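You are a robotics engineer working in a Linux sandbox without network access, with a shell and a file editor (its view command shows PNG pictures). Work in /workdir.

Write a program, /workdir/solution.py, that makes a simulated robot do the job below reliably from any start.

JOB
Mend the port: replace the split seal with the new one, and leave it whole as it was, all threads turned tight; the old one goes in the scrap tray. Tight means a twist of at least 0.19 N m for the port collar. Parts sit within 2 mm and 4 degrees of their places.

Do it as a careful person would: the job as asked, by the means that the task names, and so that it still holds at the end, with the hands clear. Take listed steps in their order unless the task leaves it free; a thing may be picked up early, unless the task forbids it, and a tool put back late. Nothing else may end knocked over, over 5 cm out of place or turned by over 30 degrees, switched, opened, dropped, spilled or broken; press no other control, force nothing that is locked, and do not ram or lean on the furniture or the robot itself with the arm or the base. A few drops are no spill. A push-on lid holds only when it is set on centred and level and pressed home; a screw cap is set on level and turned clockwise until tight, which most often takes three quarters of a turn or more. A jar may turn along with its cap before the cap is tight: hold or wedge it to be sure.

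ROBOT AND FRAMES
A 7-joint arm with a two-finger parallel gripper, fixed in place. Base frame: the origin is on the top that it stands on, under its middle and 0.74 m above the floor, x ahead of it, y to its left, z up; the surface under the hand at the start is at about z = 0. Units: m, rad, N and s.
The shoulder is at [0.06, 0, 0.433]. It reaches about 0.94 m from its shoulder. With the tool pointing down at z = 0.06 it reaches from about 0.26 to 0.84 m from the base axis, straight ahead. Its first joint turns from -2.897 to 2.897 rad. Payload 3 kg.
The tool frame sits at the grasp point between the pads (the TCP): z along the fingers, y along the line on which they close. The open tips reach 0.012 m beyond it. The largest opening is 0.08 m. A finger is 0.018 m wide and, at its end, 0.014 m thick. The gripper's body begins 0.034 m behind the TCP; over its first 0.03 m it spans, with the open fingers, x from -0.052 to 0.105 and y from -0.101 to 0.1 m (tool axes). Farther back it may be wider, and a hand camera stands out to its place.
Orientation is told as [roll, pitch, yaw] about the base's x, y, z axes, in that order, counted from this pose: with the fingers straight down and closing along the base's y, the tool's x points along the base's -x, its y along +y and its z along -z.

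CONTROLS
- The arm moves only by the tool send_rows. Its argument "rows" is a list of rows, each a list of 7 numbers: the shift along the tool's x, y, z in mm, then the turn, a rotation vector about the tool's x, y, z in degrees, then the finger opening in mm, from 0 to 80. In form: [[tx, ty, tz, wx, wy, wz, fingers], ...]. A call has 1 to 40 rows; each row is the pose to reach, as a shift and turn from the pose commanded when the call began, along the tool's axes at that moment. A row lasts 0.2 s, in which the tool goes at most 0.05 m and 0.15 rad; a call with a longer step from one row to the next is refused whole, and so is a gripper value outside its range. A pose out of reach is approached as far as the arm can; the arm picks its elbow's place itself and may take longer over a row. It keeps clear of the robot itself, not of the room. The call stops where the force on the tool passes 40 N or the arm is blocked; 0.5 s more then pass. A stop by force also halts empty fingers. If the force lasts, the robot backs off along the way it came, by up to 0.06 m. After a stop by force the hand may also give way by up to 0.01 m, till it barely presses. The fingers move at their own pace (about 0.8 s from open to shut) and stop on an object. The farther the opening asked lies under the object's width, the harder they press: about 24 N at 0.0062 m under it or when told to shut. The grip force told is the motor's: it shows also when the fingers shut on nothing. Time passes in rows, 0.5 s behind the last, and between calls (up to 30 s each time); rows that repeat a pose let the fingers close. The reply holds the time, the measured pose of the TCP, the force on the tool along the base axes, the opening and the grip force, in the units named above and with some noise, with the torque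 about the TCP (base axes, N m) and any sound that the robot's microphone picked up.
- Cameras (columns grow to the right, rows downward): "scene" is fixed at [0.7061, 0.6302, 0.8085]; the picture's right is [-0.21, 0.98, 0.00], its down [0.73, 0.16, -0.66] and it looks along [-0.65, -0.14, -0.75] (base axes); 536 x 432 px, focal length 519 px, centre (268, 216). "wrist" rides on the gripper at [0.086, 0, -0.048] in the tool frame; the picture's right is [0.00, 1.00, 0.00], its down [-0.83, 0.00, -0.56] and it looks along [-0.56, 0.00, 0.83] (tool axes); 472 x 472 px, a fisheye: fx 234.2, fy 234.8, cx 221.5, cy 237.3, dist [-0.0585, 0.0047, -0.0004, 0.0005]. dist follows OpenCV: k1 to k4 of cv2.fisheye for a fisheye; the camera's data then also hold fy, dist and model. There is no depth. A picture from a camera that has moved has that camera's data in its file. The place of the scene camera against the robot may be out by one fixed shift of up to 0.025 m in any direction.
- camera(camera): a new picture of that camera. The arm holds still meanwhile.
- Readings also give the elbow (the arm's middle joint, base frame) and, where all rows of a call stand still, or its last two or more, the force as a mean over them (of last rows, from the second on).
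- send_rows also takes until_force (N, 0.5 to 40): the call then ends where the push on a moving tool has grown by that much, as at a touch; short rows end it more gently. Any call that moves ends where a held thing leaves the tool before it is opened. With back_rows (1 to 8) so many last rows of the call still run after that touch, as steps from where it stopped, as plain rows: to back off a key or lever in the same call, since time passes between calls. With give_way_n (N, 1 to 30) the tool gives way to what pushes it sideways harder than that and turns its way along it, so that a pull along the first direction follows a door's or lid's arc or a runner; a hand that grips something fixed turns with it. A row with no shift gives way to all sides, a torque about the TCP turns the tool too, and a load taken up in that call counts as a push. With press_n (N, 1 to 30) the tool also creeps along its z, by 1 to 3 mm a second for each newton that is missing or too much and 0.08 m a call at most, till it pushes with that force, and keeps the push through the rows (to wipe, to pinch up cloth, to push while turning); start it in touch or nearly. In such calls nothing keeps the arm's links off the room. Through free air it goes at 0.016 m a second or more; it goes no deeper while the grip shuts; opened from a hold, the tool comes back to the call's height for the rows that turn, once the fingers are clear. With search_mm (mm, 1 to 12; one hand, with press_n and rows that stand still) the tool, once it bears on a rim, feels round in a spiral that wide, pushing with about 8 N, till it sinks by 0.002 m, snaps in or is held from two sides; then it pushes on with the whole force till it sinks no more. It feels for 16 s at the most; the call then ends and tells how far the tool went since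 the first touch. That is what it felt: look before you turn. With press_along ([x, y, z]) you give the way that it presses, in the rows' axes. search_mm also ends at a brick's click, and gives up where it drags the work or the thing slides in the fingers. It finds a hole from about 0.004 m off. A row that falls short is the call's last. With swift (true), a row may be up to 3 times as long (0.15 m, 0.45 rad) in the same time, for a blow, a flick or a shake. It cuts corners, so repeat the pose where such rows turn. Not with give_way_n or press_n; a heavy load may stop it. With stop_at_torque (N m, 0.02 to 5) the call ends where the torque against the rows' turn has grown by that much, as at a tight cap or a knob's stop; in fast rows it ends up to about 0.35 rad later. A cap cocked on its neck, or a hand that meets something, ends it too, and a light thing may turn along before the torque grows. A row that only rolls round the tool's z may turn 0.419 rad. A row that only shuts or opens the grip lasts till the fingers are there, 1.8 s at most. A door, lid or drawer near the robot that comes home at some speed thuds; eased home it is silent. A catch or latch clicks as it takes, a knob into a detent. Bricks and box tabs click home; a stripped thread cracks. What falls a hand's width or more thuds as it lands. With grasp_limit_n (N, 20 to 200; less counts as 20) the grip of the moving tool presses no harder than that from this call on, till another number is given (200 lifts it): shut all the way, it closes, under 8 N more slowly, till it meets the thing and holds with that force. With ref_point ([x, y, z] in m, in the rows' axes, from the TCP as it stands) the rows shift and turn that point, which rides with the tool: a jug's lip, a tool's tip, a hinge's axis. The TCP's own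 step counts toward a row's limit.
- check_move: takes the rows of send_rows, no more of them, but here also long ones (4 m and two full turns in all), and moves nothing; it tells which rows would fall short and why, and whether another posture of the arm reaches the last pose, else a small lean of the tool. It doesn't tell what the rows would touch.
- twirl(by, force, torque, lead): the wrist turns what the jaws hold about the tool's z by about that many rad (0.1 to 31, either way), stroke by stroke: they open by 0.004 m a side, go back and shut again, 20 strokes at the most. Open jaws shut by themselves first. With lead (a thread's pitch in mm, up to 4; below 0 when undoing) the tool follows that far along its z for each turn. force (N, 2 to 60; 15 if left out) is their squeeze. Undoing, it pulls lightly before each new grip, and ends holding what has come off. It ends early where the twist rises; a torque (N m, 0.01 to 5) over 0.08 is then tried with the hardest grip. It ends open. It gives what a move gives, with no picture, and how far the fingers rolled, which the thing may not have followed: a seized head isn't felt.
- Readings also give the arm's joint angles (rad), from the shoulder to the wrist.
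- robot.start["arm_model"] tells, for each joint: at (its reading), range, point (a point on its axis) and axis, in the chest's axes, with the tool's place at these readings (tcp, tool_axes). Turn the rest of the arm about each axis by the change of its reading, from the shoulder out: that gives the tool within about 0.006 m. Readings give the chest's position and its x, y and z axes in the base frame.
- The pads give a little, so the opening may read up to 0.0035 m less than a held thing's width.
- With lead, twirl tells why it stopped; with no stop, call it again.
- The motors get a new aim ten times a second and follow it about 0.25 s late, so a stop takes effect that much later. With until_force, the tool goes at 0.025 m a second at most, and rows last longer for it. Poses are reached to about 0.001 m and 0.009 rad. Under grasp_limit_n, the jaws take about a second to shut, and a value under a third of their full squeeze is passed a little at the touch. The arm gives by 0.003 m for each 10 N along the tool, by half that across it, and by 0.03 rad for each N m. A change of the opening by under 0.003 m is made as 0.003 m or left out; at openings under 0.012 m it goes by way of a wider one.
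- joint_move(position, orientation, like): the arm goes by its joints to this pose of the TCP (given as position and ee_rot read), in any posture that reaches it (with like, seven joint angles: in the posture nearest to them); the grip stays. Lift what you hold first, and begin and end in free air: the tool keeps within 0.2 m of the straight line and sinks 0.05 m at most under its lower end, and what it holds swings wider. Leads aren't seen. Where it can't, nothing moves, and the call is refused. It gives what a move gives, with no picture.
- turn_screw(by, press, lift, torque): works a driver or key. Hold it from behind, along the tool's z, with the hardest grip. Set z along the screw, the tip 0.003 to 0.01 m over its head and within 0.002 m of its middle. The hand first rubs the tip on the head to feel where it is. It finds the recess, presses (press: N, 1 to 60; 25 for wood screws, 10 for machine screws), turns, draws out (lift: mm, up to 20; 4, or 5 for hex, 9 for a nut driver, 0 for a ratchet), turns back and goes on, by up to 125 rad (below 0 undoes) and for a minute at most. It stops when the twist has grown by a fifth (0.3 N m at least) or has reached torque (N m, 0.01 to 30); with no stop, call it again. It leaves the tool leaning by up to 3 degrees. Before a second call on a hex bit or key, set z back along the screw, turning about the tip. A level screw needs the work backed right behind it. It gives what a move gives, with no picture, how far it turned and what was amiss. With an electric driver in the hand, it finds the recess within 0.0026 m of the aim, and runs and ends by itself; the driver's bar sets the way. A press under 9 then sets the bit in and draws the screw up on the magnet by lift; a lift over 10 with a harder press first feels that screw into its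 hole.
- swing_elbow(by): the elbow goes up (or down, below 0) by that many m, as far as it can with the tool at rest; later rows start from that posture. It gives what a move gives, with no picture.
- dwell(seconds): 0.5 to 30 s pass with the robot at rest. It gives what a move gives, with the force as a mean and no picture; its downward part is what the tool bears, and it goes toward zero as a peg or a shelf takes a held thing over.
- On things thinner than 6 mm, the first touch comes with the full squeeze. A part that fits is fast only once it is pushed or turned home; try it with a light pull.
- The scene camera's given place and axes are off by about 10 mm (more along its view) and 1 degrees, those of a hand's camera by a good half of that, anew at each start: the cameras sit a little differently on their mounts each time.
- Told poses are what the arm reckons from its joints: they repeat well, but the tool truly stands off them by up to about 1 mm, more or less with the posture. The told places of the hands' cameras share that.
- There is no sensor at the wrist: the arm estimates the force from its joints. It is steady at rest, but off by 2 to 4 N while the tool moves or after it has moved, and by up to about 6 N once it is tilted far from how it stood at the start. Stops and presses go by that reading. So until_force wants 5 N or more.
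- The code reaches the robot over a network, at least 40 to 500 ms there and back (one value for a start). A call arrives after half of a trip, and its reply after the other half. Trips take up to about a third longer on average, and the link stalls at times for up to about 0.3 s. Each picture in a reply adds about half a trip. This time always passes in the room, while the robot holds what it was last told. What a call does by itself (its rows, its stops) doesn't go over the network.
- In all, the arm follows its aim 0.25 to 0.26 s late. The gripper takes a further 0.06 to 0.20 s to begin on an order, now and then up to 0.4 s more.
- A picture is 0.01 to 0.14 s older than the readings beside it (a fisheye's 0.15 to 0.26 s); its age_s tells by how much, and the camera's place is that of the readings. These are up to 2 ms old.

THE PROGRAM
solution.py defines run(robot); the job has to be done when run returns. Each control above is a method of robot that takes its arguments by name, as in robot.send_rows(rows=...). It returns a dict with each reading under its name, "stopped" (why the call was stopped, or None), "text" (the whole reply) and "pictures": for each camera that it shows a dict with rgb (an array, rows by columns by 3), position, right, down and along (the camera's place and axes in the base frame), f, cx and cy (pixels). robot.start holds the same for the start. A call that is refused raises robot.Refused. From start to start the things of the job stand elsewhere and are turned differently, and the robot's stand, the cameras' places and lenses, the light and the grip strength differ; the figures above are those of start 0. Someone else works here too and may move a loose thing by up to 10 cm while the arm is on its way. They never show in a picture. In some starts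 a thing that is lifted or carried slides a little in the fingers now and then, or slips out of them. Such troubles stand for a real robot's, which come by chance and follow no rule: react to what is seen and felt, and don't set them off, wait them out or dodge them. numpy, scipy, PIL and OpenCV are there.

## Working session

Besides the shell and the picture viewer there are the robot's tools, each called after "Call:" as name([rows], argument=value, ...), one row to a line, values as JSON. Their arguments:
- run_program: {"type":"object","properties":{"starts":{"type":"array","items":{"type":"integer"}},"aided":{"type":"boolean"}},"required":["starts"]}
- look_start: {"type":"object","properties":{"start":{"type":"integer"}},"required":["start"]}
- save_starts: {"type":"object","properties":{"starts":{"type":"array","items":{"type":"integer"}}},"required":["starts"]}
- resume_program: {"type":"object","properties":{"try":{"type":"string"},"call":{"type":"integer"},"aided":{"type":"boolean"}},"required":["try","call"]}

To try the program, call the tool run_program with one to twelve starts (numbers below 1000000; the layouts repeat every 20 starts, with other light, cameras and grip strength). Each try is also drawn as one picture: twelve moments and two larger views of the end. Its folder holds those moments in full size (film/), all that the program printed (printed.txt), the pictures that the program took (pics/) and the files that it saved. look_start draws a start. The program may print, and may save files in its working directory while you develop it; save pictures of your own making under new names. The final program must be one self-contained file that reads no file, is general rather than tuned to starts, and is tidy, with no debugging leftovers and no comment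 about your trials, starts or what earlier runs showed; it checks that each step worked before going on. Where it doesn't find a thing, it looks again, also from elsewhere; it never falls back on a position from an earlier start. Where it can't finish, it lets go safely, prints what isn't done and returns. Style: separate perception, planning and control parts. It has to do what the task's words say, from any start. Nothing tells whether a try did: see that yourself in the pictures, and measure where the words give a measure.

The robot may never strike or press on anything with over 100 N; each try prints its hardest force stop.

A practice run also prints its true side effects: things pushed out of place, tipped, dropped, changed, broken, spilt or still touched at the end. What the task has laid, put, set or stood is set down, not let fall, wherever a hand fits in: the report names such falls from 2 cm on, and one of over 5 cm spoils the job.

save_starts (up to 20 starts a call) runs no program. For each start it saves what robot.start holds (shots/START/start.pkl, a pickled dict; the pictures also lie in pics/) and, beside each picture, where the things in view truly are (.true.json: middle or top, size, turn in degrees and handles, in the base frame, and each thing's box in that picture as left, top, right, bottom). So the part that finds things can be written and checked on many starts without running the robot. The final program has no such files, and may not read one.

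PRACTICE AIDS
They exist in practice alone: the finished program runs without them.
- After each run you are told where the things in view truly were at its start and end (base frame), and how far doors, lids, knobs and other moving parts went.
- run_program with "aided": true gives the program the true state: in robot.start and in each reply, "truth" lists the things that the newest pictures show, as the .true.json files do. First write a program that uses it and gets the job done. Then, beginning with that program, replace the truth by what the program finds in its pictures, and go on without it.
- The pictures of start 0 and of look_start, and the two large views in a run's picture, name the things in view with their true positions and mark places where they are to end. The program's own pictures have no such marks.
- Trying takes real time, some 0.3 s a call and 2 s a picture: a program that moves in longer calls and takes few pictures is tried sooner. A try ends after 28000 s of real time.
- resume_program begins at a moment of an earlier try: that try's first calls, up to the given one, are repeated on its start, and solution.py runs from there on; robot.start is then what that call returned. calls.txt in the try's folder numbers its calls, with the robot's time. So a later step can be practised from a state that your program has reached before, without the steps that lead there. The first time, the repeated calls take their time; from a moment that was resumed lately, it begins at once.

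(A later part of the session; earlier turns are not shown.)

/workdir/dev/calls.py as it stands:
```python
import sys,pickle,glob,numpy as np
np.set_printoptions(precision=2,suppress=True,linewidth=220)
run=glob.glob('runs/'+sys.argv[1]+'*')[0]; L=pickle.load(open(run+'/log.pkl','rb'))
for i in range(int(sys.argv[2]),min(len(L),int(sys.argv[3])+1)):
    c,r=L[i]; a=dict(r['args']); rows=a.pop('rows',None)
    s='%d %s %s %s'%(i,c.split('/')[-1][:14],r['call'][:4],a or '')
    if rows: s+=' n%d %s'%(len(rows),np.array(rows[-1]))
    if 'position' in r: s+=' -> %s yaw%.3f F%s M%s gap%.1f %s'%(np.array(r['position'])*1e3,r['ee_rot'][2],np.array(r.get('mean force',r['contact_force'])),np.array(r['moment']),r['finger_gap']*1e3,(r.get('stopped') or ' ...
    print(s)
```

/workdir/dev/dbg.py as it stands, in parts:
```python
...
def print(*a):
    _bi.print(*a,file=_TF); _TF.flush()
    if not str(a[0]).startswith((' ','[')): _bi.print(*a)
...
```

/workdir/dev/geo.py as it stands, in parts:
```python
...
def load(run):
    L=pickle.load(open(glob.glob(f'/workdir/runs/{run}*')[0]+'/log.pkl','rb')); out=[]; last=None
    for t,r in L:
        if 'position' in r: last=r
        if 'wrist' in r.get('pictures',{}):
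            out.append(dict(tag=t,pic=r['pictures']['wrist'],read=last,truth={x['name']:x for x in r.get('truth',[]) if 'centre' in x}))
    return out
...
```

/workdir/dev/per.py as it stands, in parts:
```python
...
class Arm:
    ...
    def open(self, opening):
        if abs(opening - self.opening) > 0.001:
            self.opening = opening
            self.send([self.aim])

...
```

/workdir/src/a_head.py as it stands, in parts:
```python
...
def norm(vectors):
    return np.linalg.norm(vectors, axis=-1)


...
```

```bash
cd /workdir; python3 dev/calls.py 029_start16 60 135; cat runs/029_start16/printed.txt | tail -20
```

```text
60 inspect:port c came {'camera': 'wrist'}
61 feel_top:port  send  n1 [ 0.  0.  0.  0.  0.  0. 26.] -> [ 289.4 -519.4  134.1] yaw1.309 F[ 0.02 -0.08  0.3 ] M[-0.11  0.13 -0.14] gap25.7 
62 feel_top:port  send  n1 [ 0.11 -0.18 12.68 -0.   -0.05  0.   26.  ] -> [ 289.9 -519.7  121.6] yaw1.309 F[-0.3 -1.1 -0.1] M[0.08 0.16 0.21] gap25.7 
63 feel send {'until_force': 5} n10 [-0.02  0.   19.   -0.   -0.    0.   26.  ] -> [ 290.3 -519.4  105.3] yaw1.309 F[ 1.4 -0.1  2.4] M[ 0.1  -0.04  0.14] gap25.7 stopped in row 10: the
64 feel_top:port  send  n4 [  0.25   0.51 -16.12  -0.    -0.07   0.    26.  ] -> [ 289.7 -519.5  121.2] yaw1.309 F[-1.1 -1.2  0.6] M[ 0.09 -0.05 -0.25] gap25.7 
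65 take:port coll send  n1 [ 0.   0.   0.   0.   0.   0.  64.6] -> [ 289.7 -519.6  121.2] yaw1.309 F[-0.9  -1.21  0.66] M[ 0.07 -0.05 -0.26] gap64.8 
66 take:port coll send  n22 [ -0.13   0.11  -0.    -0.11  -0.01 174.19  64.6 ] -> [ 289.4 -519.6  121.7] yaw-1.735 F[-0.7 -1.4  0.6] M[ 0.19 -0.03  0.08] gap64.8 
67 take:port coll send  n1 [ 0.01 -0.   -0.   -0.    0.    7.92 64.6 ] -> [ 289.1 -519.8  121.5] yaw-1.874 F[-0.9 -0.9  1.2] M[ 0.16 -0.04  0.09] gap64.8 
68 take:port coll swin {'by': 0.3} -> [ 289.2 -519.6  121.9] yaw-1.871 F[-0.8  0.3 -0.2] M[-0.08 -0.19 -0.02] gap64.8 
69 take:port coll send  n1 [ 0.24  0.15  4.1   0.05 -0.16 -0.1  64.6 ] -> [ 289.1 -519.3  116.8] yaw-1.871 F[0.  0.5 0.7] M[-0.04 -0.11  0.17] gap64.8 
70 feel send {'until_force': 5} n16 [-0.03  0.22 31.8   0.   -0.    0.   64.6 ] -> [ 290.  -519.6   85.6] yaw-1.871 F[ 0.9 -0.1  2.2] M[-0.01  0.3   0.29] gap64.8 
71 take:port coll send {'grasp_limit_n': 30} n2 [0. 0. 0. 0. 0. 0. 0.] -> [ 289.9 -519.4   85.6] yaw-1.871 F[0.35 0.2  0.89] M[-0.19  0.28  0.12] gap50.8 
72 take:port coll send  n11 [   0.      0.     -0.72    0.48    0.   -171.89    0.  ] -> [ 289.5 -519.6   86.5] yaw1.131 F[-2.6 -2.2  0.8] M[0.27 0.05 0.12] gap50.8 
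73 take:port coll send  n1 [ 0.   0.   0.   0.   0.   0.  64.6] -> [ 290.  -519.3   86.3] yaw1.131 F[-1.11 -1.69  0.61] M[ 0.19 -0.11  0.22] gap64.8 
74 take:port coll send  n8 [  0.     0.     0.    -0.48  -0.   171.89  64.6 ] -> [ 290.  -519.2   86. ] yaw-1.875 F[ 0.  -0.6  0.7] M[-0.03 -0.09  0.14] gap64.8 
75 take:port coll send {'grasp_limit_n': 30} n2 [0. 0. 0. 0. 0. 0. 0.] -> [ 290.  -519.2   86. ] yaw-1.873 F[-0.43 -0.27  0.53] M[-0.02 -0.03  0.03] gap50.2 
76 take:port coll send  n11 [   0.      0.     -0.72    0.48    0.   -171.89    0.  ] -> [ 289.6 -519.5   86.9] yaw1.131 F[-0.5 -0.9  0.2] M[0.03 0.11 0.17] gap50.2 
77 take:port coll send  n1 [ 0.   0.   0.   0.   0.   0.  64.6] -> [ 289.6 -519.5   86.9] yaw1.131 F[-0.74  0.17  0.11] M[-0.08 -0.12 -0.01] gap64.2 
78 take:port coll send  n8 [  0.     0.     0.    -0.48  -0.   171.89  64.6 ] -> [ 290.7 -519.5   87. ] yaw-1.874 F[-0.6  0.  -0.4] M[-0.15 -0.13  0.15] gap64.2 
79 take:port coll send {'grasp_limit_n': 30} n2 [0. 0. 0. 0. 0. 0. 0.] -> [ 290.1 -519.7   87. ] yaw-1.871 F[-0.59 -0.67 -0.46] M[-0.06 -0.02  0.09] gap50.8 
80 take:port coll send  n11 [   0.      0.     -0.72    0.48    0.   -171.89    0.  ] -> [ 289.7 -519.2   88. ] yaw1.128 F[-0.4 -0.6  0.4] M[ 0.11  0.25 -0.05] gap50.8 
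81 take:port coll send  n1 [ 0.   0.   0.   0.   0.   0.  64.6] -> [ 289.7 -519.3   87.8] yaw1.127 F[-0.51 -0.01  0.73] M[-0.09  0.03  0.13] gap64.8 
82 take:port coll send  n8 [  0.     0.     0.    -0.48  -0.   171.89  64.6 ] -> [ 289.4 -519.9   88. ] yaw-1.878 F[0.1 0.5 0.1] M[-0.36  0.11  0.11] gap64.8 
83 take:port coll send {'grasp_limit_n': 30} n2 [0. 0. 0. 0. 0. 0. 0.] -> [ 289.7 -519.8   87.9] yaw-1.873 F[-0.5   0.18  0.56] M[-0.36 -0.06  0.11] gap50.5 
84 take:port coll send  n11 [   0.      0.     -0.72    0.48    0.   -171.89    0.  ] -> [ 289.8 -519.3   88.7] yaw1.129 F[-0.9 -2.5  0.3] M[0.27 0.14 0.06] gap50.5 
85 take:port coll send  n1 [ 0.   0.   0.   0.   0.   0.  64.6] -> [ 289.8 -519.1   88.7] yaw1.131 F[-0.52 -0.64  0.19] M[-0.12  0.02  0.01] gap64.5 
86 take:port coll send  n8 [  0.     0.     0.    -0.48  -0.   171.89  64.6 ] -> [ 289.9 -519.7   87.9] yaw-1.873 F[-0.7 -0.2 -0.2] M[0.   0.09 0.07] gap64.5 
87 take:port coll send {'grasp_limit_n': 30} n2 [0. 0. 0. 0. 0. 0. 0.] -> [ 289.7 -519.7   87.8] yaw-1.871 F[-0.61  0.05 -0.1 ] M[-0.02  0.08  0.06] gap50.5 
88 take:port coll send  n11 [   0.      0.     -0.72    0.48    0.   -171.89    0.  ] -> [ 289.8 -519.5   88.8] yaw1.131 F[-0.7 -0.6  0.9] M[ 0.08 -0.01  0.19] gap50.5 
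89 take:port coll send  n1 [ 0.   0.   0.   0.   0.   0.  64.6] -> [ 289.7 -519.4   88.7] yaw1.131 F[-0.69  0.02  0.67] M[-0.07 -0.16  0.14] gap64.5 
90 take:port coll send  n8 [  0.     0.     0.    -0.48  -0.   171.89  64.6 ] -> [ 290.  -519.1   88.5] yaw-1.881 F[-0.1 -0.5  0.7] M[ 0.01 -0.18  0.05] gap64.5 
91 take:port coll send {'grasp_limit_n': 30} n2 [0. 0. 0. 0. 0. 0. 0.] -> [ 290.  -519.4   88.8] yaw-1.871 F[-1.07 -0.36  0.59] M[-0.05 -0.13  0.18] gap50.8 
92 take:port coll send  n11 [   0.      0.     -0.72    0.48    0.   -171.89    0.  ] -> [ 289.6 -519.4   89.6] yaw1.129 F[ 0.  -0.6 -0.4] M[ 0.14 -0.02  0.23] gap50.8 
93 take:port coll send  n1 [ 0.   0.   0.   0.   0.   0.  64.6] -> [ 289.9 -519.3   89.7] yaw1.129 F[-0.89  0.3  -0.27] M[-0.18 -0.25  0.18] gap64.8 
94 take:port coll send  n8 [  0.     0.     0.    -0.48  -0.   171.89  64.6 ] -> [ 289.3 -519.6   89.2] yaw-1.876 F[-0.2  0.7 -0.6] M[0.   0.06 0.02] gap64.8 
95 take:port coll send {'grasp_limit_n': 30} n2 [0. 0. 0. 0. 0. 0. 0.] -> [ 289.8 -519.4   89.2] yaw-1.875 F[-0.17  0.95  0.38] M[-0.16  0.02  0.02] gap50.5 
96 take:port coll send  n11 [   0.      0.     -0.72    0.48    0.   -171.89    0.  ] -> [ 289.9 -519.3   90.5] yaw1.131 F[-0.2 -0.1  0. ] M[0.   0.02 0.03] gap50.5 
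97 lifts_off dwel {'seconds': 0.5} -> [ 289.7 -519.4   90. ] yaw1.128 F[-0.63  0.03  0.03] M[ 0.01 -0.04  0.05] gap50.5 
98 lifts_off came {'camera': 'wrist'}
99 lifts_off send  n3 [ 0.01  0.   -5.    0.   -0.   -0.    0.  ] -> [ 289.8 -519.    95.2] yaw1.128 F[-0.8 -0.3 -0.6] M[-0.01 -0.11 -0.19] gap50.5 
100 lifts_off dwel {'seconds': 0.5} -> [ 289.8 -519.1   95. ] yaw1.128 F[-0.73 -0.36 -0.61] M[-0.01 -0.11 -0.18] gap50.5 
101 lifts_off came {'camera': 'wrist'}
102 take:port coll send  n7 [ -0.   0. -35.   0.  -0.   0.   0.] -> [ 289.7 -519.1  130.7] yaw1.128 F[-1.8  0.3 -0.7] M[ 0.02 -0.08 -0.05] gap49.6 
103 lay swin {'by': 0.3} -> [ 289.8 -519.   130.6] yaw1.128 F[ 0.4 -0.2 -0.1] M[0.   0.02 0.06] gap49.6 
104 lay send  n6 [-74.84 104.56  -0.56  -0.02   0.2  -10.3    0.  ] -> [ 227.3 -406.9  130.5] yaw1.311 F[ 0.6  0.  -1. ] M[ 0.16 -0.08 -0.04] gap49.6 
105 lay send  n4 [-0.75  0.   75.18  0.05 -0.05  0.05  0.  ] -> [ 226.6 -408.1   56.7] yaw1.311 F[-2.5  0.   7.2] M[0.07 0.05 0.23] gap49.6 
106 feel send {'until_force': 5} n16 [-1.72 -0.34 31.38  0.23 -0.11  0.11  0.  ] -> [ 226.7 -407.5   56.2] yaw1.311 F[-1.4 -0.2 -0.1] M[-0.07 -0.24  0.13] gap49.6 stopped in row 3: the 
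107 lay send  n1 [ 0.   0.   0.   0.   0.   0.  64.6] -> [ 226.9 -406.2   56. ] yaw1.311 F[-1.65 -0.64  0.08] M[-0.04 -0.33  0.11] gap64.5 
108 lay send  n7 [  0.    0.  -28.    0.   -0.    0.   64.6] -> [ 227.  -406.4   84.2] yaw1.311 F[-0.7 -1.2 -0.2] M[ 0.23 -0.13 -0.12] gap64.5 
109 lay send  n1 [  0.    0.  -10.    0.   -0.   -0.   64.6] -> [ 227.2 -406.4   94. ] yaw1.311 F[ 0.  -0.8  0.6] M[-0.07 -0.02 -0.12] gap64.5 
110 find:port coll send  n1 [  0.16   0.03 -15.88   0.    -0.    -0.    64.6 ] -> [ 226.7 -405.8  110.1] yaw1.311 F[-0.6 -0.7 -1.1] M[ 0.08 -0.05 -0.03] gap64.5 
111 find:port coll send  n2 [-84.93  -0.25  -0.77   0.11  -0.54   0.11  64.6 ] -> [ 248.7 -324.2  110.3] yaw1.311 F[ 1.1 -0.4 -0.5] M[0.12 0.08 0.17] gap64.5 
112 find:port coll dwel {'seconds': 0.5} -> [ 249.2 -323.8  110. ] yaw1.311 F[ 0.62 -0.22 -0.65] M[0.1  0.01 0.18] gap64.5 
113 find:port coll came {'camera': 'wrist'}
114 inspect:port c send  n2 [87.46 -4.35  0.18 -0.11 -0.11  0.05 64.6 ] -> [ 231.  -410.5  109.8] yaw1.303 F[ 0.6  0.2 -0.8] M[-0.03  0.25  0.29] gap64.5 
115 inspect:port c send  n1 [-0.14  0.26 16.74 -0.    0.05 -0.14 64.6 ] -> [ 230.1 -409.7   93.1] yaw1.303 F[-1.2 -0.7  1.6] M[0.17 0.07 0.21] gap64.5 
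116 inspect:port c dwel {'seconds': 0.5} -> [ 230.1 -409.7   93.3] yaw1.303 F[-1.24 -0.75  1.35] M[0.16 0.08 0.21] gap64.5 
117 inspect:port c came {'camera': 'wrist'}
118 take:port coll send  n2 [-2.02  0.57  0.   -3.76  8.15 -0.14 64.6 ] -> [ 230.6 -407.7   93.5] yaw1.314 F[ 0.  -2.2 -0.5] M[ 0.2  -0.03  0.05] gap64.5 
119 take:port coll send  n1 [-4.15 -1.81 29.36 -0.05 -0.04  0.   64.6 ] -> [ 230.2 -406.9   63.5] yaw1.314 F[-0.4 -0.4  1.1] M[0.16 0.09 0.19] gap64.5 
120 take:port coll send  n1 [ 0.32 -0.12 -1.01 -0.01  0.    0.01 64.6 ] -> [ 231.1 -408.    65. ] yaw1.314 F[-1.4 -0.6  1.6] M[ 0.06 -0.13  0.1 ] gap64.5 
121 feel send {'until_force': 5} n14 [-0.11  0.32 26.17 -0.05 -0.04  0.   64.6 ] -> [ 227.8 -410.7   38.9] yaw1.314 F[-0.3 -0.6  1. ] M[-0.03  0.02  0.35] gap64.5 
122 take:port coll send {'grasp_limit_n': 30} n2 [0. 0. 0. 0. 0. 0. 0.] -> [ 227.8 -410.7   38.9] yaw1.314 F[-0.29 -0.59  1.08] M[-0.04  0.01  0.35] gap49.9 
123 take:port coll send  n3 [  0.  -0. -15.   0.  -0.  -0.   0.] -> [ 229.7 -408.9   53.4] yaw1.314 F[-0.1 -0.6 -0.3] M[ 0.06  0.08 -0.03] gap49.9 
124 lay send  n1 [ 0.24  0.11 -1.67  0.   -0.    0.    0.  ] -> [ 229.6 -409.2   55.4] yaw1.314 F[-0.9  0.  -0.4] M[-0.04  0.   -0.04] gap49.9 
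125 lay send  n2 [-1.56  2.85  0.01  3.69 -8.03  0.02  0.  ] -> [ 227.2 -406.6   54.9] yaw1.313 F[-1.4  0.1 -1.5] M[-0.01 -0.27  0.15] gap49.9 
126 feel send {'until_force': 5} n15 [ 0.05 -0.01 29.84 -0.    0.04  0.09  0.  ] -> [ 227.1 -406.7   40.7] yaw1.313 F[-1.5  0.6 -0.3] M[-0.02 -0.28  0.22] gap49.9 stopped in row 9: the 
127 lay send  n1 [ 0.   0.   0.   0.   0.   0.  65.6] -> [ 227.2 -406.8   40.7] yaw1.313 F[-1.47  0.55  0.19] M[-0.01 -0.28  0.22] gap66.0 
128 lay send  n7 [  0.    0.  -28.    0.    0.    0.   65.6] -> [ 227.1 -406.6   68.9] yaw1.313 F[-0.4  0.4  0.3] M[-0.09 -0.02 -0.11] gap66.0 
129 lay send  n1 [  0.    0.  -10.    0.    0.    0.   65.6] -> [ 226.9 -406.7   79.1] yaw1.313 F[-1.1 -0.9 -1.1] M[-0.02 -0.24  0.1 ] gap66.0 
130 find:port coll send  n1 [  0.02  -0.   -31.14   0.    -0.     0.    65.6 ] -> [ 226.2 -406.7  110.1] yaw1.313 F[-0.4  0.1  0.8] M[-0.06 -0.01 -0.03] gap66.0 
131 find:port coll send  n2 [-86.09  -0.74  -0.    -0.    -0.03   0.23  65.6 ] -> [ 250.  -323.2  110.5] yaw1.309 F[-0.2  0.2  1. ] M[ 0.01 -0.05  0.07] gap66.0 
132 find:port coll dwel {'seconds': 0.5} -> [ 249.7 -323.6  110.5] yaw1.309 F[-0.54  0.46  0.57] M[-0.07 -0.11  0.01] gap66.0 
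133 find:port coll came {'camera': 'wrist'}
134 inspect:port c send  n2 [86.16  1.18  0.07 -0.   -0.05  0.   65.6 ] -> [ 226.  -407.3  110.2] yaw1.302 F[-0.9 -0.8  0.8] M[-0.07  0.04  0.13] gap66.0 
135 inspect:port c send  n1 [-0.35  0.03 24.68 -0.    0.05 -0.16 65.6 ] -> [ 225.9 -405.9   85.5] yaw1.311 F[-1.3  0.   1.1] M[-0.15 -0.23  0.13] gap66.0 
  File "solution.py", line 1026, in build
    layer = max(1, layer + self.attempt(self.fit, layers[layer], layers[layer - 1]))
                           ~~~~~~~~~~~~^^^^^^^^^^^^^^^^^^^^^^^^^^^^^^^^^^^^^^^^^^^^
  File "solution.py", line 986, in attempt
    return step(*arguments)
  File "solution.py", line 1468, in g
    try: r=f(*a,**k); o=_fmt(r); return r
           ~^^^^^^^^
  File "solution.py", line 1036, in fit
    if self.bench.on_port(part, spot) and self.make_fast(part, spot):
                                          ~~~~~~~~~~~~~~^^^^^^^^^^^^
  File "solution.py", line 1468, in g
    try: r=f(*a,**k); o=_fmt(r); return r
           ~^^^^^^^^
  File "solution.py", line 1353, in make_fast
    return self.feel_top(part, force) < self.tops[part.seat] + 0.001
                                        ~~~~~~~~~^^^^^^^^^^^
KeyError: 0.085

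setbacks 2
```

View /workdir/runs/029_start16/film.png

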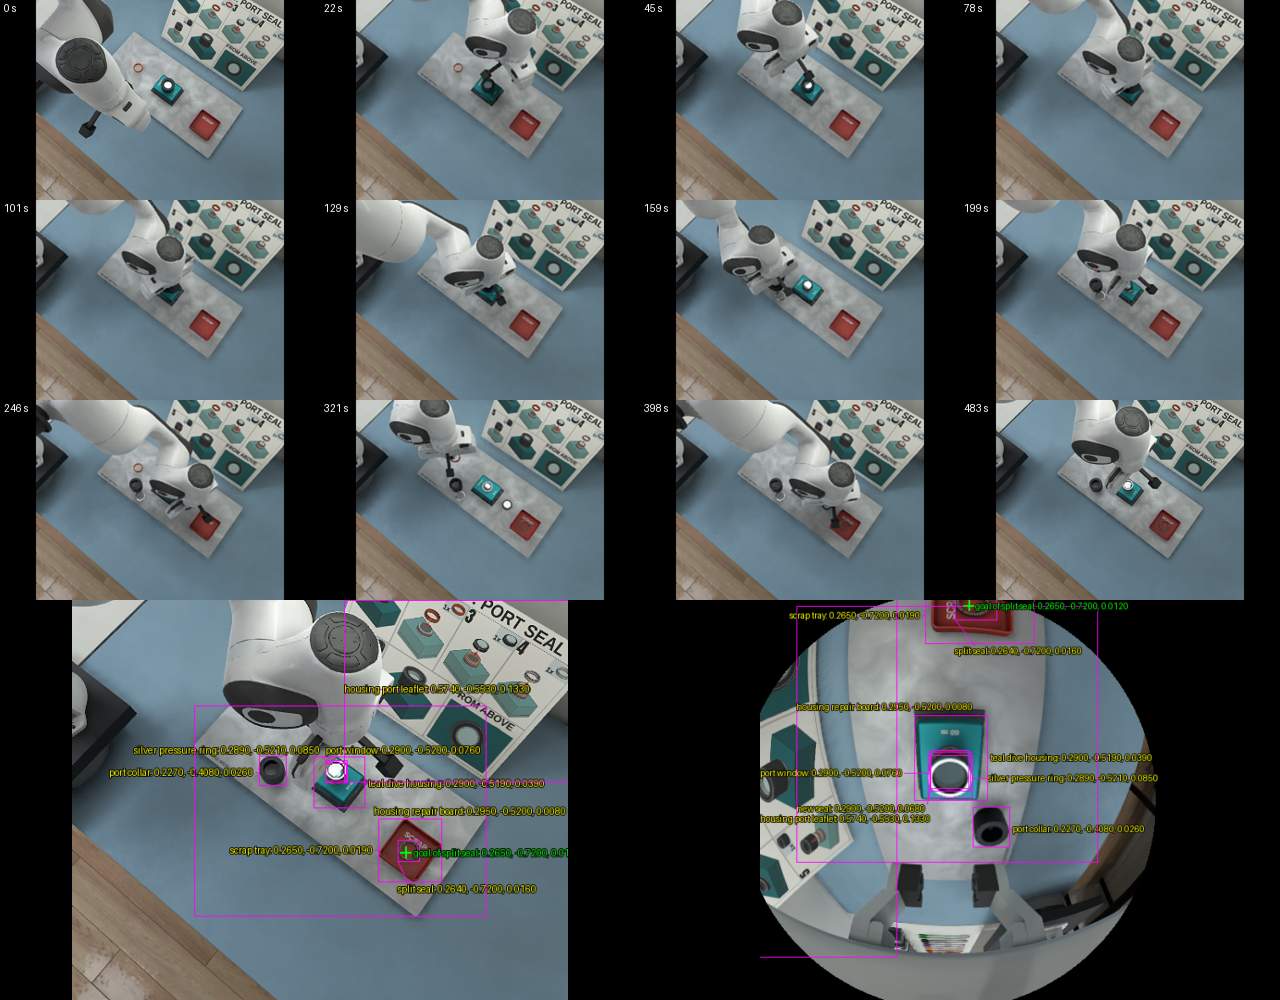

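```bash
cd /workdir; cat > dev/slides.py <<'E'
import sys,glob,pickle,numpy as np
from scipy.spatial.transform import Rotation as R
np.set_printoptions(precision=1,suppress=True,linewidth=200)
HD=np.diag([-1.,1,-1])
N=['port collar','silver pressure ring','port window','split seal','new seal']
thr=float(sys.argv[2]) if len(sys.argv)>2 else 2.0
for d in sorted(glob.glob('runs/'+sys.argv[1])):
    try: L=pickle.load(open(d+'/log.pkl','rb'))
    except Exception as e: continue
    last={}; lastw={}; shut=False
    for i,(ctx,r) in enumerate(L):
        if 'position' not in r: continue
        p=np.array(r['position']); A=R.from_euler('xyz',r['ee_rot']).as_matrix()@HD
        if r['call']=='send_rows': shut=r['args']['rows'][-1][6]==0
        for t in r.get('truth',[]):
            if t['name'] in N and 'centre' in t:
                c=np.array(t['centre']); rel=(c-p)@A*1e3; n=t['name']
                near=np.linalg.norm(rel)<45
                if shut and n in last and last[n] is not None and (last[n][1]>0):
                    dd=rel-last[n][0]
                    dw=np.linalg.norm(c-lastw[n])*1e3
                    if np.linalg.norm(dd)>thr and dw>2: print(d[5:],i,ctx[-40:],n,'rel',last[n][0],'->',rel,'tilt',last[n][2],t.get('tilt'),'gap %.1f'%(r['finger_gap']*1e3),'z %.0f'%(p[2]*1e3),(r['stopped'] or '')[:50])
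                elif n in lastw and not near and np.linalg.norm(c-lastw[n])>0.01 and not (n in last and last[n] is not None):
                    print(d[5:],i,ctx[-40:],'MOVED',n,lastw[n]*1e3,'->',c*1e3,t.get('tilt'))
                last[n]=(rel,near,t.get('tilt')) if shut and near else None
                lastw[n]=c
E
python3 dev/slides.py '029_*' 2.5; python3 dev/slides.py '025_*' 2.5
```

```text
029_start10 351 dow/find:port window/inspect:port window MOVED port window [236. 495.  15.] -> [258. 444.  15.] 0
029_start10 352 dow/find:port window/inspect:port window MOVED port window [258. 444.  15.] -> [272. 414.  15.] 0
029_start12 223 scrap/lay split seal rel [ -0.3 -17.3  12.6] -> [ -5.4 -20.9 104.8] tilt 0 0 gap 0.0 z 121 stopped in row 6: the held thing left the tool; th
029_start12 335 fit:port window/take:port window port window rel [-0.6  0.3 10.1] -> [-2.  -5.3 24.6] tilt 0 0 gap 31.0 z 40 stopped in row 3: the held thing left the tool; th
029_start13 51 ew seal/search:new seal/inspect:new seal MOVED new seal [326. 168.  12.] -> [301. 235.  12.] 0
029_start16 102 lay_aside:port collar/take:port collar port collar rel [ 0.6 -0.5 10. ] -> [ 0.4 -0.5 26.7] tilt 1 0 gap 49.6 z 131 
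029_start16 104 lay_aside:port collar/lay MOVED silver pressure ring [ 289. -520.   85.] -> [ 205. -446.   12.] 0
029_start16 104 lay_aside:port collar/lay port collar rel [ 0.6 -0.6 26.6] -> [ 5.  -0.1 25.6] tilt 0 18 gap 49.6 z 130 
029_start16 177 lay_aside:port window/lay port window rel [ 0.8 -0.8  8.2] -> [-22.2  -1.2  41.5] tilt 1 0 gap 0.0 z 100 stopped in row 4: the held thing left the tool; th
```

```bash
cd /workdir; for s in 14 4 10; do echo == $s; grep -n -B6 -A14 "Trying again" runs/029_start$s/trace.txt | grep -v fit_part | cut -c1-190; done
```

```text
== 14
78-    [c207 p29] inspect split seal -> [520. 288.  68.] t0.0 | T [520. 289.  68.] t0
79-  [c207 p29] find split seal -> [520. 288.  68.] t0.0 | T [520. 289.  68.] t0
80-      [c210 p29] feel  -> 0.0000 
81-    [c211 p29] feel_top split seal -> EXC Setback('the tips did not meet the split seal') | T [520. 289.  68.] t0
82-  [c211 p29] take split seal -> EXC Setback('the tips did not meet the split seal') | T [520. 289.  68.] t0
83-[c211 p29] scrap  -> EXC Setback('the tips did not meet the split seal') 
84:Trying again: the tips did not meet the split seal.
85-[c212 p29] get_free  -> None 
88-    [c220 p31] inspect split seal -> [519.9 288.   68. ] t0.0 | T [520. 289.  68.] t0
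89-  [c220 p31] find split seal -> [519.9 288.   68. ] t0.0 | T [520. 289.  68.] t0
90-      [c222 p31] feel  -> 0.0027 
91-    [c223 p31] feel_top split seal -> 0.0842 | T [520. 289.  68.] t0
92-    [c223 p31] plan_grasp split seal -> [503.2 288.   79.3] y1.57 l0 | T [520. 289.  68.] t0
93-    [c228 p31] feel  -> 0.0019 
94-      [c234 p33] came_along  -> False 
95-    [c234 p33] lifts_off  -> True 
96-  [c235 p33] take split seal -> None | T [520. 288.  87.] t1
97-  [c239 p34] find_tray  -> None 
98-  [c239 p34] plan_scrap  -> [708.  252.5  29.2] y2.36 l0 
--
176-  [c401 p61] take port collar -> None | T [394. 290.  41.] t0
178-  [c406 p62] tops_the_port pressure ring -> True | T [521. 291.  85.] t0
179-    [c412 p63] feel  -> 0.0267 
180-  [c413 p63] put_on_port  -> EXC Setback('the port collar met something on its way down') 
181-[c413 p63] fit port collar -> EXC Setback('the port collar met something on its way down') | T [520. 290. 123.] t1
182:Trying again: the port collar met something on its way down.
183-  [c413 p63] plan_set_aside  -> [395.7 289.6  35.4] y2.62 l0 
184-    [c416 p63] feel  -> 0.0099 
185-  [c419 p63] lay  -> None 
186-[c420 p63] get_free  -> None 
189-    [c428 p65] inspect port collar -> [395.8 289.5  25.5] t0.0 | T [396. 290.  26.] t0
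190-  [c428 p65] find port collar -> [395.8 289.5  25.5] t0.0 | T [396. 290.  26.] t0
191-    [c428 p65] plan_grasp port collar -> [395.8 289.5  35.3] y2.62 l0 | T [396. 290.  26.] t0
192-    [c430 p65] feel  -> 0.0000 
193-  [c432 p65] take port collar -> None | T [396. 290.  41.] t0
195-  [c437 p66] tops_the_port pressure ring -> True | T [521. 291.  85.] t0
196-    [c443 p67] feel  -> 0.0090 
== 4
164-  [c389 p58] take port collar -> None | T [396. 253.  41.] t0
166-  [c394 p59] tops_the_port pressure ring -> True | T [522. 191.  85.] t0
167-    [c400 p60] feel  -> 0.0151 
168-  [c401 p60] put_on_port  -> EXC Setback('the port collar met something on its way down') 
169-[c401 p60] fit port collar -> EXC Setback('the port collar met something on its way down') | T [523. 191. 123.] t0
170:Trying again: the port collar met something on its way down.
171-  [c401 p60] plan_set_aside  -> [397.3 217.6  35.2] y2.36 l0 
172-    [c404 p60] feel  -> 0.0098 
173-  [c407 p60] lay  -> None 
174-[c408 p60] get_free  -> None 
177-    [c416 p62] inspect port collar -> [398.9 218.2  25.5] t0.0 | T [399. 217.  26.] t0
178-  [c416 p62] find port collar -> [398.9 218.2  25.5] t0.0 | T [399. 217.  26.] t0
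179-    [c416 p62] plan_grasp port collar -> [398.9 218.2  35.3] y2.36 l0 | T [399. 217.  26.] t0
180-    [c419 p62] feel  -> 0.0000 
181-  [c421 p62] take port collar -> None | T [399. 217.  41.] t0
183-  [c426 p63] tops_the_port pressure ring -> True | T [522. 191.  85.] t0
184-    [c432 p64] feel  -> 0.0069 
== 10
60-    [c170 p24] feel_top port window -> 0.0960 | T [162. 431.  77.] t0
61-    [c170 p24] plan_grasp port window -> [161.9 431.4  85.8] y1.83 l0 | T [162. 431.  77.] t0
62-    [c174 p24] feel  -> 0.0000 
63-      ! 176 stopped in row 3: the held thing left the tool; the commanded pose is now the measured one [] [162.2 431.8 101.1]
64-  [c177 p24] take port window -> EXC Slipped('the part slipped out of the fingers') | T [162. 431.  77.] t0
65-[c177 p24] lay_aside port window -> EXC Slipped('the part slipped out of the fingers') | T [162. 431.  77.] t0
66:Trying again: the part slipped out of the fingers.
67-[c178 p24] get_free  -> None 
70-    [c186 p26] inspect port window -> [161.8 431.3  76.5] t0.0 | T [162. 431.  77.] t0
71-  [c186 p26] find port window -> [161.8 431.3  76.5] t0.0 | T [162. 431.  77.] t0
72-    [c186 p26] plan_grasp port window -> [161.8 431.3  85.8] y1.83 l0 | T [162. 431.  77.] t0
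73-    [c189 p26] feel  -> 0.0000 
74-  [c191 p26] take port window -> None | T [161. 431.  92.] t0
75-  [c191 p26] plan_set_aside  -> [236.9 493.9  24.7] y-2.88 l0 
76-    [c196 p26] feel  -> 0.0092 
77-  [c199 p26] lay  -> None 
78-[c199 p26] lay_aside port window -> False | T [236. 495.  15.] t0
```

```bash
cd /workdir; python3 dev/calls.py 029_start12 426 432; python3 dev/calls.py 029_start12 440 445; echo; python3 dev/calls.py 029_start14 206 212; python3 dev/calls.py 029_start14 407 414;  python3 dev/calls.py 029_start14 439 446; echo; python3 dev/calls.py 029_start4 395 402; python3 dev/calls.py 029_start4 428 435; python3 - <<'E'
import pickle
for run,i in (('029_start12',430),('029_start14',412),('029_start4',400)):
    L=pickle.load(open(f'/workdir/runs/{run}/log.pkl','rb'))
    print(L[i][1]['text']); print([ (t['name'],t.get('centre'),t.get('tilt')) for t in L[i][1].get('truth',[])])
E
```

```text
426 take:port coll send  n1 [ 0.   0.   0.   0.   0.   0.  65.6] -> [519.7 288.   87.7] yaw2.094 F[1.12 0.44 0.21] M[0.15 0.32 0.25] gap65.7 
427 take:port coll send  n1 [-1.11 -1.79  0.    0.    0.   -0.01 65.6 ] -> [521.  289.6  87.8] yaw2.094 F[-0.5 -0.3 -1.5] M[0.21 0.07 0.18] gap65.7 
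428 take:port coll send  n1 [-0.19  0.   27.42  0.    0.   -0.01 65.6 ] -> [520.8 289.4  60.2] yaw2.094 F[ 1.2 -1.2 -0.1] M[0.19 0.34 0.12] gap65.7 
429 take:port coll send  n1 [-0.22 -0.11 -1.04  0.    0.   -0.01 65.6 ] -> [521.2 290.2  61.4] yaw2.094 F[ 2.  -0.5 -1.7] M[ 0.11  0.44 -0.01] gap65.7 
430 feel send {'until_force': 5} n14 [-0.03  0.19 26.04  0.    0.   -0.01 65.6 ] -> [520.5 290.6  50.4] yaw2.094 F[ 0.7 -0.4  1.7] M[0.12 0.19 0.09] gap65.7 stopped in row 8: the 
431 get_free send  n3 [ -0.   -0.  -20.    0.    0.    0.   65.6] -> [520.6 290.1  70.6] yaw2.094 F[ 0.3 -0.5 -1.6] M[ 0.18  0.24 -0.02] gap65.7 
432 find:port coll send  n1 [  0.    0.  -39.6   0.    0.    0.   65.6] -> [520.  290.  110.6] yaw2.094 F[ 1.2  0.2 -1.2] M[0.19 0.26 0.04] gap65.7 
440 take:port coll send  n1 [-0.55 -2.14 -0.    0.05 -0.07  0.01 65.6 ] -> [520.6 290.3  87.9] yaw2.095 F[-0.2 -2.3  0.4] M[ 0.27  0.1  -0.02] gap65.7 
441 take:port coll send  n1 [ 0.04 -0.11 27.46 -0.   -0.11  0.01 65.6 ] -> [521.5 289.8  60.2] yaw2.094 F[ 0.2  0.  -1.2] M[0.04 0.16 0.14] gap65.7 
442 take:port coll send  n1 [-0.25  0.1  -1.04 -0.11 -0.05 -0.01 65.6 ] -> [521.2 290.   61.4] yaw2.097 F[ 1.  -1.7 -0.5] M[0.21 0.24 0.03] gap65.7 
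443 feel send {'until_force': 5} n14 [-0.05  0.06 26.04 -0.05  0.16  0.06 65.6 ] -> [520.9 291.   34.8] yaw2.096 F[-0.8 -1.5  0.5] M[0.25 0.02 0.18] gap65.7 
444 take:port coll send {'grasp_limit_n': 30} n2 [0. 0. 0. 0. 0. 0. 0.] -> [520.9 290.9  34.9] yaw2.096 F[-0.71 -1.54  0.51] M[0.24 0.04 0.18] gap50.7 
445 take:port coll send  n3 [  0.   0. -15.   0.   0.   0.   0.] -> [521.3 290.4  50.7] yaw2.096 F[ 0.8 -0.5 -2.4] M[0.03 0.21 0.06] gap50.7 

206 inspect:split  dwel {'seconds': 0.5} -> [520.  288.6 113.2] yaw1.571 F[-1.58  0.26  0.99] M[-0.05 -0.31  0.01] gap55.4 
207 inspect:split  came {'camera': 'wrist'}
208 feel_top:split send  n1 [ 0.  0.  0.  0.  0.  0. 26.] -> [519.9 288.5 113.1] yaw1.571 F[-1.54  0.29  0.96] M[-0.04 -0.31  0.02] gap26.2 
209 feel_top:split send  n1 [ 0.23 -0.01 12.8   0.05  0.07 -0.04 26.  ] -> [520.3 288.1 100.4] yaw1.571 F[-0.3  0.1  1.7] M[0.   0.   0.06] gap26.2 
210 feel send {'until_force': 5} n10 [ 0.02 -0.02 19.    0.    0.    0.   26.  ] -> [520.7 288.1  83.9] yaw1.569 F[-0.4  2.3  4.5] M[-0.17  0.05  0.04] gap26.2 
211 feel_top:split send  n4 [ -0.02   0.02 -19.     0.     0.     0.    26.  ] -> [520.3 288.  100.4] yaw1.571 F[0.8 1.2 0.6] M[-0.2   0.05 -0.07] gap26.2 
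212 get_free send  n3 [ -0.04   0.03 -20.     0.     0.     0.    26.  ] -> [520.3 287.9 120.7] yaw1.571 F[-0.1  2.1 -0.9] M[-0.33  0.16 -0.01] gap26.2 
407 put_on_port send  n1 [-0.    0.01  4.96 -0.   -0.    0.    0.  ] -> [446.2 331.7 140.1] yaw2.620 F[-0.3  0.   0.2] M[ 0.01 -0.09  0.08] gap50.8 
408 put_on_port send  n4 [85.72 -0.69  0.15 -0.16  0.04  0.07  0.  ] -> [520.3 289.5 139.8] yaw2.621 F[-2.8  1.3 -2.2] M[-0.22 -0.19  0.02] gap50.8 
409 put_on_port send  n1 [ 0.13 -0.11  7.52  0.    0.14  0.07  0.  ] -> [520.2 289.5 133.2] yaw2.621 F[-3.2 -0.3 -1.1] M[-0.05 -0.26 -0.01] gap50.8 
410 put_on_port dwel {'seconds': 0.5} -> [520.2 289.6 132.9] yaw2.621 F[-3.08 -0.24 -1.02] M[-0.07 -0.24 -0.02] gap50.8 
411 put_on_port came {'camera': 'wrist'}
412 feel send {'until_force': 5} n26 [ 0.14 -0.13 50.32  0.    0.09  0.07  0.  ] -> [521.  289.6 109.1] yaw2.621 F[-0.4  0.8 -1.1] M[-0.01 -0.03  0.05] gap50.8 stopped in row 14: the
413 put_on_port send  n5 [ -0.34   0.17 -23.3    0.     0.34   0.17   0.  ] -> [519.9 289.5 132.6] yaw2.613 F[-1.9  1.6 -2.7] M[-0.11 -0.31  0.18] gap50.8 
414 lay send  n5 [-107.87   62.53   -0.51    0.05   -0.18   -0.11    0.  ] -> [395.4 289.9 131.9] yaw2.611 F[ 1.7  1.1 -1.2] M[-0.18  0.22  0.17] gap50.8 
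439 put_on_port send  n4 [85.76  0.24  0.23  0.03  0.04  0.04  0.  ] -> [520.9 289.8 139.6] yaw2.619 F[-0.5 -1.2 -0.5] M[-0.16  0.1  -0.18] gap50.8 
440 put_on_port send  n1 [-0.26  0.14  8.14 -0.    0.    0.02  0.  ] -> [519.7 289.8 131.8] yaw2.619 F[0.  0.4 1.6] M[-0.23  0.16  0.01] gap50.8 
441 put_on_port dwel {'seconds': 0.5} -> [519.9 289.6 132. ] yaw2.619 F[-0.02  0.43  1.5 ] M[-0.25  0.18 -0.01] gap50.8 
442 put_on_port came {'camera': 'wrist'}
443 feel send {'until_force': 5} n26 [ 0.07 -0.1  50.04 -0.    0.    0.02  0.  ] -> [519.9 289.5  90.7] yaw2.619 F[-2.   1.3 -0.7] M[-0.18 -0.13  0.04] gap50.5 stopped in row 23: the
444 put_on_port send  n1 [ 0.   0.   0.   0.   0.   0.  65.6] -> [519.9 289.3  90.7] yaw2.619 F[-1.14  1.65 -0.48] M[-0.15  0.01  0.05] gap65.6 
445 put_on_port send  n7 [  0.   -0.  -28.    0.   -0.   -0.   65.6] -> [520.6 289.7 118.6] yaw2.619 F[-0.2 -0.1 -1. ] M[-0.03  0.05 -0.13] gap65.6 
446 put_on_port send  n1 [  0.   -0.  -10.    0.   -0.    0.   65.6] -> [520.7 289.4 128.2] yaw2.619 F[ 0.3  0.9 -3.1] M[-0.1   0.19  0.03] gap65.6 

395 put_on_port send  n1 [ 0.    0.01  5.12 -0.    0.    0.    0.  ] -> [479.  266.8 139.8] yaw2.094 F[ 0.3  1.4 -0.8] M[-0.24  0.07  0.12] gap50.6 
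396 put_on_port send  n4 [85.86 -0.37 -0.19 -0.18  0.19 -0.01  0.  ] -> [521.7 192.5 139.9] yaw2.095 F[0.8 0.6 0.8] M[ 0.    0.1  -0.15] gap50.6 
397 put_on_port send  n1 [ 0.08 -0.2   7.76  0.05  0.02  0.01  0.  ] -> [522.6 192.6 132.7] yaw2.095 F[0.7 0.8 0.5] M[-0.17  0.04 -0.04] gap50.6 
398 put_on_port dwel {'seconds': 0.5} -> [522.5 192.5 132.7] yaw2.095 F[0.7  0.72 0.41] M[-0.16  0.05 -0.04] gap50.6 
399 put_on_port came {'camera': 'wrist'}
400 feel send {'until_force': 5} n26 [-0.13  0.1  50.2   0.05  0.02  0.01  0.  ] -> [522.5 192.3  97.3] yaw2.095 F[0.8 1.5 0.7] M[-0.19  0.14 -0.11] gap50.6 stopped in row 21: the
401 put_on_port send  n7 [ -0.3    0.25 -34.9    0.23   0.06   0.03   0.  ] -> [522.3 192.5 132.1] yaw2.095 F[-0.1  1.1 -0.1] M[-0.13  0.01 -0.21] gap50.6 
402 lay send  n6 [-84.2   95.71  -0.06   0.07   0.03 -14.99   0.  ] -> [396.4 217.3 131.6] yaw2.354 F[ 0.4  0.1 -0.4] M[-0.01 -0.01 -0.09] gap50.6 
428 put_on_port send  n4 [85.6   0.86 -0.27 -0.11  0.07  0.14  0.  ] -> [521.9 192.7 139.8] yaw2.353 F[ 0.4  1.5 -0.1] M[-0.21  0.04 -0.19] gap50.6 
429 put_on_port send  n1 [-0.09  0.02  7.42  0.11  0.   -0.07  0.  ] -> [521.6 192.3 132.6] yaw2.353 F[0.2 2.2 0.6] M[-0.22 -0.12  0.08] gap50.6 
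430 put_on_port dwel {'seconds': 0.5} -> [521.7 192.4 132.9] yaw2.353 F[0.27 2.28 0.69] M[-0.23 -0.1   0.07] gap50.6 
431 put_on_port came {'camera': 'wrist'}
432 feel send {'until_force': 5} n26 [-0.12 -0.16 50.04  0.    0.   -0.07  0.  ] -> [519.9 192.3  89.1] yaw2.352 F[-1.2 -1.  -2.1] M[-0.12  0.08 -0.07] gap50.3 stopped in row 24: the
433 put_on_port send  n1 [ 0.   0.   0.   0.   0.   0.  65.6] -> [521.6 192.6  90.2] yaw2.352 F[-0.31  0.23 -0.22] M[-0.12  0.13 -0.16] gap65.3 
434 put_on_port send  n7 [  0.   -0.  -28.    0.   -0.   -0.   65.6] -> [521.2 192.5 118.4] yaw2.352 F[ 0.7  0.9 -0.3] M[ 0.01  0.   -0.16] gap65.3 
435 put_on_port send  n2 [  0.   -0.  -10.    0.   -0.    0.   65.6] -> [521.7 192.9 128.5] yaw2.352 F[0.2 1.4 1.2] M[-0.05 -0.06 -0.25] gap65.3 
time_s: 592.5
position: [0.5205, 0.2906, 0.0504]
ee_rot: [0.0, 0.0, 2.094]
contact_force: [0.7, -0.4, 1.7]
moment: [0.12, 0.19, 0.09]
finger_gap: 0.0657
grip_force: 0.0
joint angles: [0.738, 0.764, -0.133, 2.112, 0.333, 0.284, -1.772]
elbow: [0.273, 0.1791, 0.6039]
joints allow a turn about the tool's z of: [4.363, -2.793]
chest position: [0.0, -0.0002, 0.4331]
chest axes: [[1.0, 0.0, 0.0], [0.0, 1.0, 0.0], [0.0, 0.0, 1.0]]
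stopped in row 8: the force on the tool changed by as much as was asked; the commanded pose now lies on the row's line, as far along as the tool got
[('new seal', [0.521, 0.19, 0.068], 0), ('port window', [0.521, 0.19, 0.076], 0), ('silver pressure ring', [0.522, 0.19, 0.085], 0), ('port collar', [0.521, 0.29, 0.026], 0), ('scrap tray', None, None), ('teal dive housing', [0.521, 0.19, 0.039], 0), ('housing repair board', [0.52, 0.195, 0.008], 0), ('housing port leaflet', [0.576, 0.444, 0.133], 0), ('scrap tray', [0.72, 0.165, 0.019], 0)]
time_s: 551.6
position: [0.521, 0.2896, 0.1091]
ee_rot: [0.0, -0.004, 2.621]
contact_force: [-0.4, 0.8, -1.1]
moment: [-0.01, -0.03, 0.05]
finger_gap: 0.0508
grip_force: 29.2
joint angles: [0.335, 0.611, 0.19, 2.182, -0.297, 0.375, -1.852]
elbow: [0.2889, 0.0961, 0.6449]
joints allow a turn about the tool's z of: [4.887, -2.269]
chest position: [-0.0002, -0.0001, 0.4328]
chest axes: [[1.0, 0.0, 0.0], [0.0, 1.0, 0.0], [0.0, 0.0, 1.0]]
stopped in row 14: the force on the tool changed by as much as was asked; the commanded pose now lies on the row's line, as far along as the tool got
[('new seal', [0.521, 0.289, 0.068], 0), ('port window', [0.521, 0.29, 0.076], 0), ('silver pressure ring', [0.521, 0.291, 0.085], 0), ('port collar', [0.521, 0.29, 0.1], 0), ('split seal', [0.72, 0.265, 0.016], 0), ('scrap tray', None, None), ('teal dive housing', [0.52, 0.289, 0.039], 0), ('housing repair board', [0.52, 0.295, 0.008], 0), ('scrap tray', [0.72, 0.265, 0.019], 0), ('housing port leaflet', [0.586, 0.537, 0.133], 0)]
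time_s: 629.7
position: [0.5225, 0.1923, 0.0973]
ee_rot: [0.004, 0.001, 2.095]
contact_force: [0.8, 1.5, 0.7]
moment: [-0.19, 0.14, -0.11]
finger_gap: 0.0506
grip_force: 26.1
joint angles: [0.394, 0.564, 0.0, 2.328, -0.007, 0.253, -1.693]
elbow: [0.2798, 0.092, 0.656]
joints allow a turn about the tool's z of: [4.538, -2.793]
chest position: [0.0001, -0.0, 0.4331]
chest axes: [[1.0, 0.0, 0.0], [0.0, 1.0, 0.0], [0.0, 0.0, 1.0]]
stopped in row 21: the force on the tool changed by as much as was asked; the commanded pose now lies on the row's line, as far along as the tool got
[('new seal', [0.521, 0.191, 0.068], 0), ('port window', [0.522, 0.191, 0.076], 0), ('silver pressure ring', [0.522, 0.191, 0.085], 0), ('port collar', [0.523, 0.191, 0.088], 0), ('split seal', [0.721, 0.166, 0.016], 0), ('scrap tray', None, None), ('teal dive housing', [0.521, 0.191, 0.039], 0), ('housing repair board', [0.52, 0.195, 0.008], 0), ('scrap tray', [0.721, 0.165, 0.019], 0), ('housing port leaflet', [0.523, 0.451, 0.133], 0)]
```

```bash
cd /workdir; for d in runs/029_* runs/025_*; do echo -n "$d "; grep "feel_top" $d/trace.txt | sed -E 's/.*feel_top ([a-z ]+) -> ([0-9.]+|EXC).*/\1=\2/' | sed -E 's/port |pressure //; s/0\.//' | tr '\n' ' '; echo; done; python3 - <<'E'
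import json
t=json.load(open('/workdir/shots/0/pics/000_scene.true.json')) if False else None
import glob
f=glob.glob('/workdir/shots/0/**/*.true.json',recursive=True); print(f)
for t in json.load(open(f[0])) if isinstance(json.load(open(f[0])),list) else json.load(open(f[0])).items(): print(t)
E
```

```text
runs/029_start10 collar=1057 ring=1016 window=0960 split seal=0847 new seal=0846 window=0960 ring=1015 collar=1056 
runs/029_start12 collar=1051 ring=1011 window=0956 split seal=0840 new seal=0841 window=0954 ring=1009 collar=1048 
runs/029_start13 collar=1056 ring=1013 window=0959 split seal=0844 new seal=0843 window=0959 ring=1015 collar=1053 
runs/029_start14 collar=1049 ring=1011 window=0954 split seal=EXC split seal=0842 new seal=0839 window=0956 ring=1011 collar=1050 
runs/029_start15 collar=1055 ring=1014 window=0961 split seal=0845 new seal=0870 new seal=0847 window=0961 ring=1014 collar=1057 
runs/029_start16 collar=1053 window=0961 split seal=0843 new seal=0844 window=0957 ring=1013     return self.feel_top(part, force) < self.tops[part.seat] + 001 
runs/029_start17 collar=1051 ring=1012 window=0956 split seal=0842 new seal=0840 window=0956 ring=1014 collar=1053 
runs/029_start18 collar=1058 ring=1018 window=0962 split seal=0849 new seal=0846 window=0960 ring=1017 collar=1058 
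runs/029_start19 collar=1063 ring=1022 window=0969 split seal=0855 new seal=0857 window=0971 ring=1026 collar=1062 
runs/029_start2 collar=1048 ring=1011 window=0955 split seal=0839 new seal=0838 window=0956 ring=1012 collar=1050 
runs/029_start4 collar=1054 ring=1012 window=0957 split seal=0844 new seal=0843 window=0958 ring=1016 collar=1054 
runs/029_start9 collar=1055 ring=1017 window=0963 split seal=0847 new seal=0849 window=0962 ring=1017 collar=1060 
runs/025_start0 collar=1052 ring=1012 window=0959 split seal=0844 new seal=EXC new seal=0841 window=0956 ring=1011 collar=1055 
runs/025_start1 collar=1054 ring=1015 window=0959 split seal=0844 new seal=0845 window=0958 ring=1015 collar=1052 
runs/025_start10 
runs/025_start11 collar=1052 ring=1011 window=0957 split seal=0843 new seal=EXC new seal=0841 window=0953 ring=1011 collar=1176 collar=1053 
runs/025_start13 
runs/025_start14 
runs/025_start2 collar=1051 ring=1014 window=0957 split seal=0843 
runs/025_start3 collar=1054 ring=1014 window=0958 split seal=0844 new seal=0844 window=0957 ring=1014 collar=1054 
runs/025_start5 collar=1053 ring=1013 window=0959 split seal=0844 new seal=0843 window=0957 ring=1014 collar=1054 
runs/025_start7 collar=1051 ring=1011 window=0956 split seal=0840 new seal=0840 window=0956 ring=1012 collar=1051 
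runs/025_start8 collar=1052 ring=1014 window=0958 split seal=0844 new seal=0844 window=0957 ring=1013 collar=1053 
runs/025_start9 
['/workdir/shots/0/pics/000_wrist.true.json', '/workdir/shots/0/pics/000_scene.true.json']
('time_s', 0.0)
('things', [{'name': 'new seal', 'centre': [0.069, 0.367, 0.012], 'size': [0.04, 0.04, 0.008], 'yaw': -167.0, 'tilt': 0, 'foot_top_z': [0.008, 0.016], 'box': [183, 37, 211, 59]}, {'name': 'port window', 'centre': [0.163, 0.573, 0.076], 'size': [0.04, 0.04, 0.014], 'yaw': 45.0, 'tilt': 0, 'foot_top_z': [0.069, 0.083], 'box': [329, 99, 350, 123]}, {'name': 'silver pressure ring', 'centre': [0.163, 0.573, 0.085], 'size': [0.04, 0.04, 0.008], 'yaw': 45.0, 'tilt': 0, 'foot_top_z': [0.081, 0.089], 'box': [334, 100, 353, 125]}, {'name': 'port collar', 'centre': [0.163, 0.573, 0.076], 'size': [0.051, 0.051, 0.035], 'yaw': 45.0, 'tilt': 0, 'foot_top_z': [0.058, 0.093], 'box': [313, 88, 361, 133]}, {'name': 'scrap tray', 'top': [0.214, 0.469, 0.012], 'size': [0.084, 0.084], 'yaw': 157.0}, {'name': 'scrap tray', 'centre': [0.214, 0.469, 0.019], 'size': [0.09, 0.09, 0.022], 'yaw': 157.0, 'tilt': 0, 'foot_top_z': [0.008, 0.03], 'box': [225, 95, 301, 165]}, {'name': 'teal dive housing', 'centre': [0.163, 0.573, 0.039], 'size': [0.096, 0.07, 0.061], 'yaw': 45.0, 'tilt': 0, 'foot_top_z': [0.008, 0.069], 'box': [284, 68, 363, 149]}, {'name': 'housing repair board', 'centre': [0.159, 0.576, 0.008], 'size': [0.57, 0.25, 0.015], 'yaw': 45.0, 'tilt': 0, 'foot_top_z': [0.0, 0.015], 'box': [124, -8, 417, 242]}])
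```

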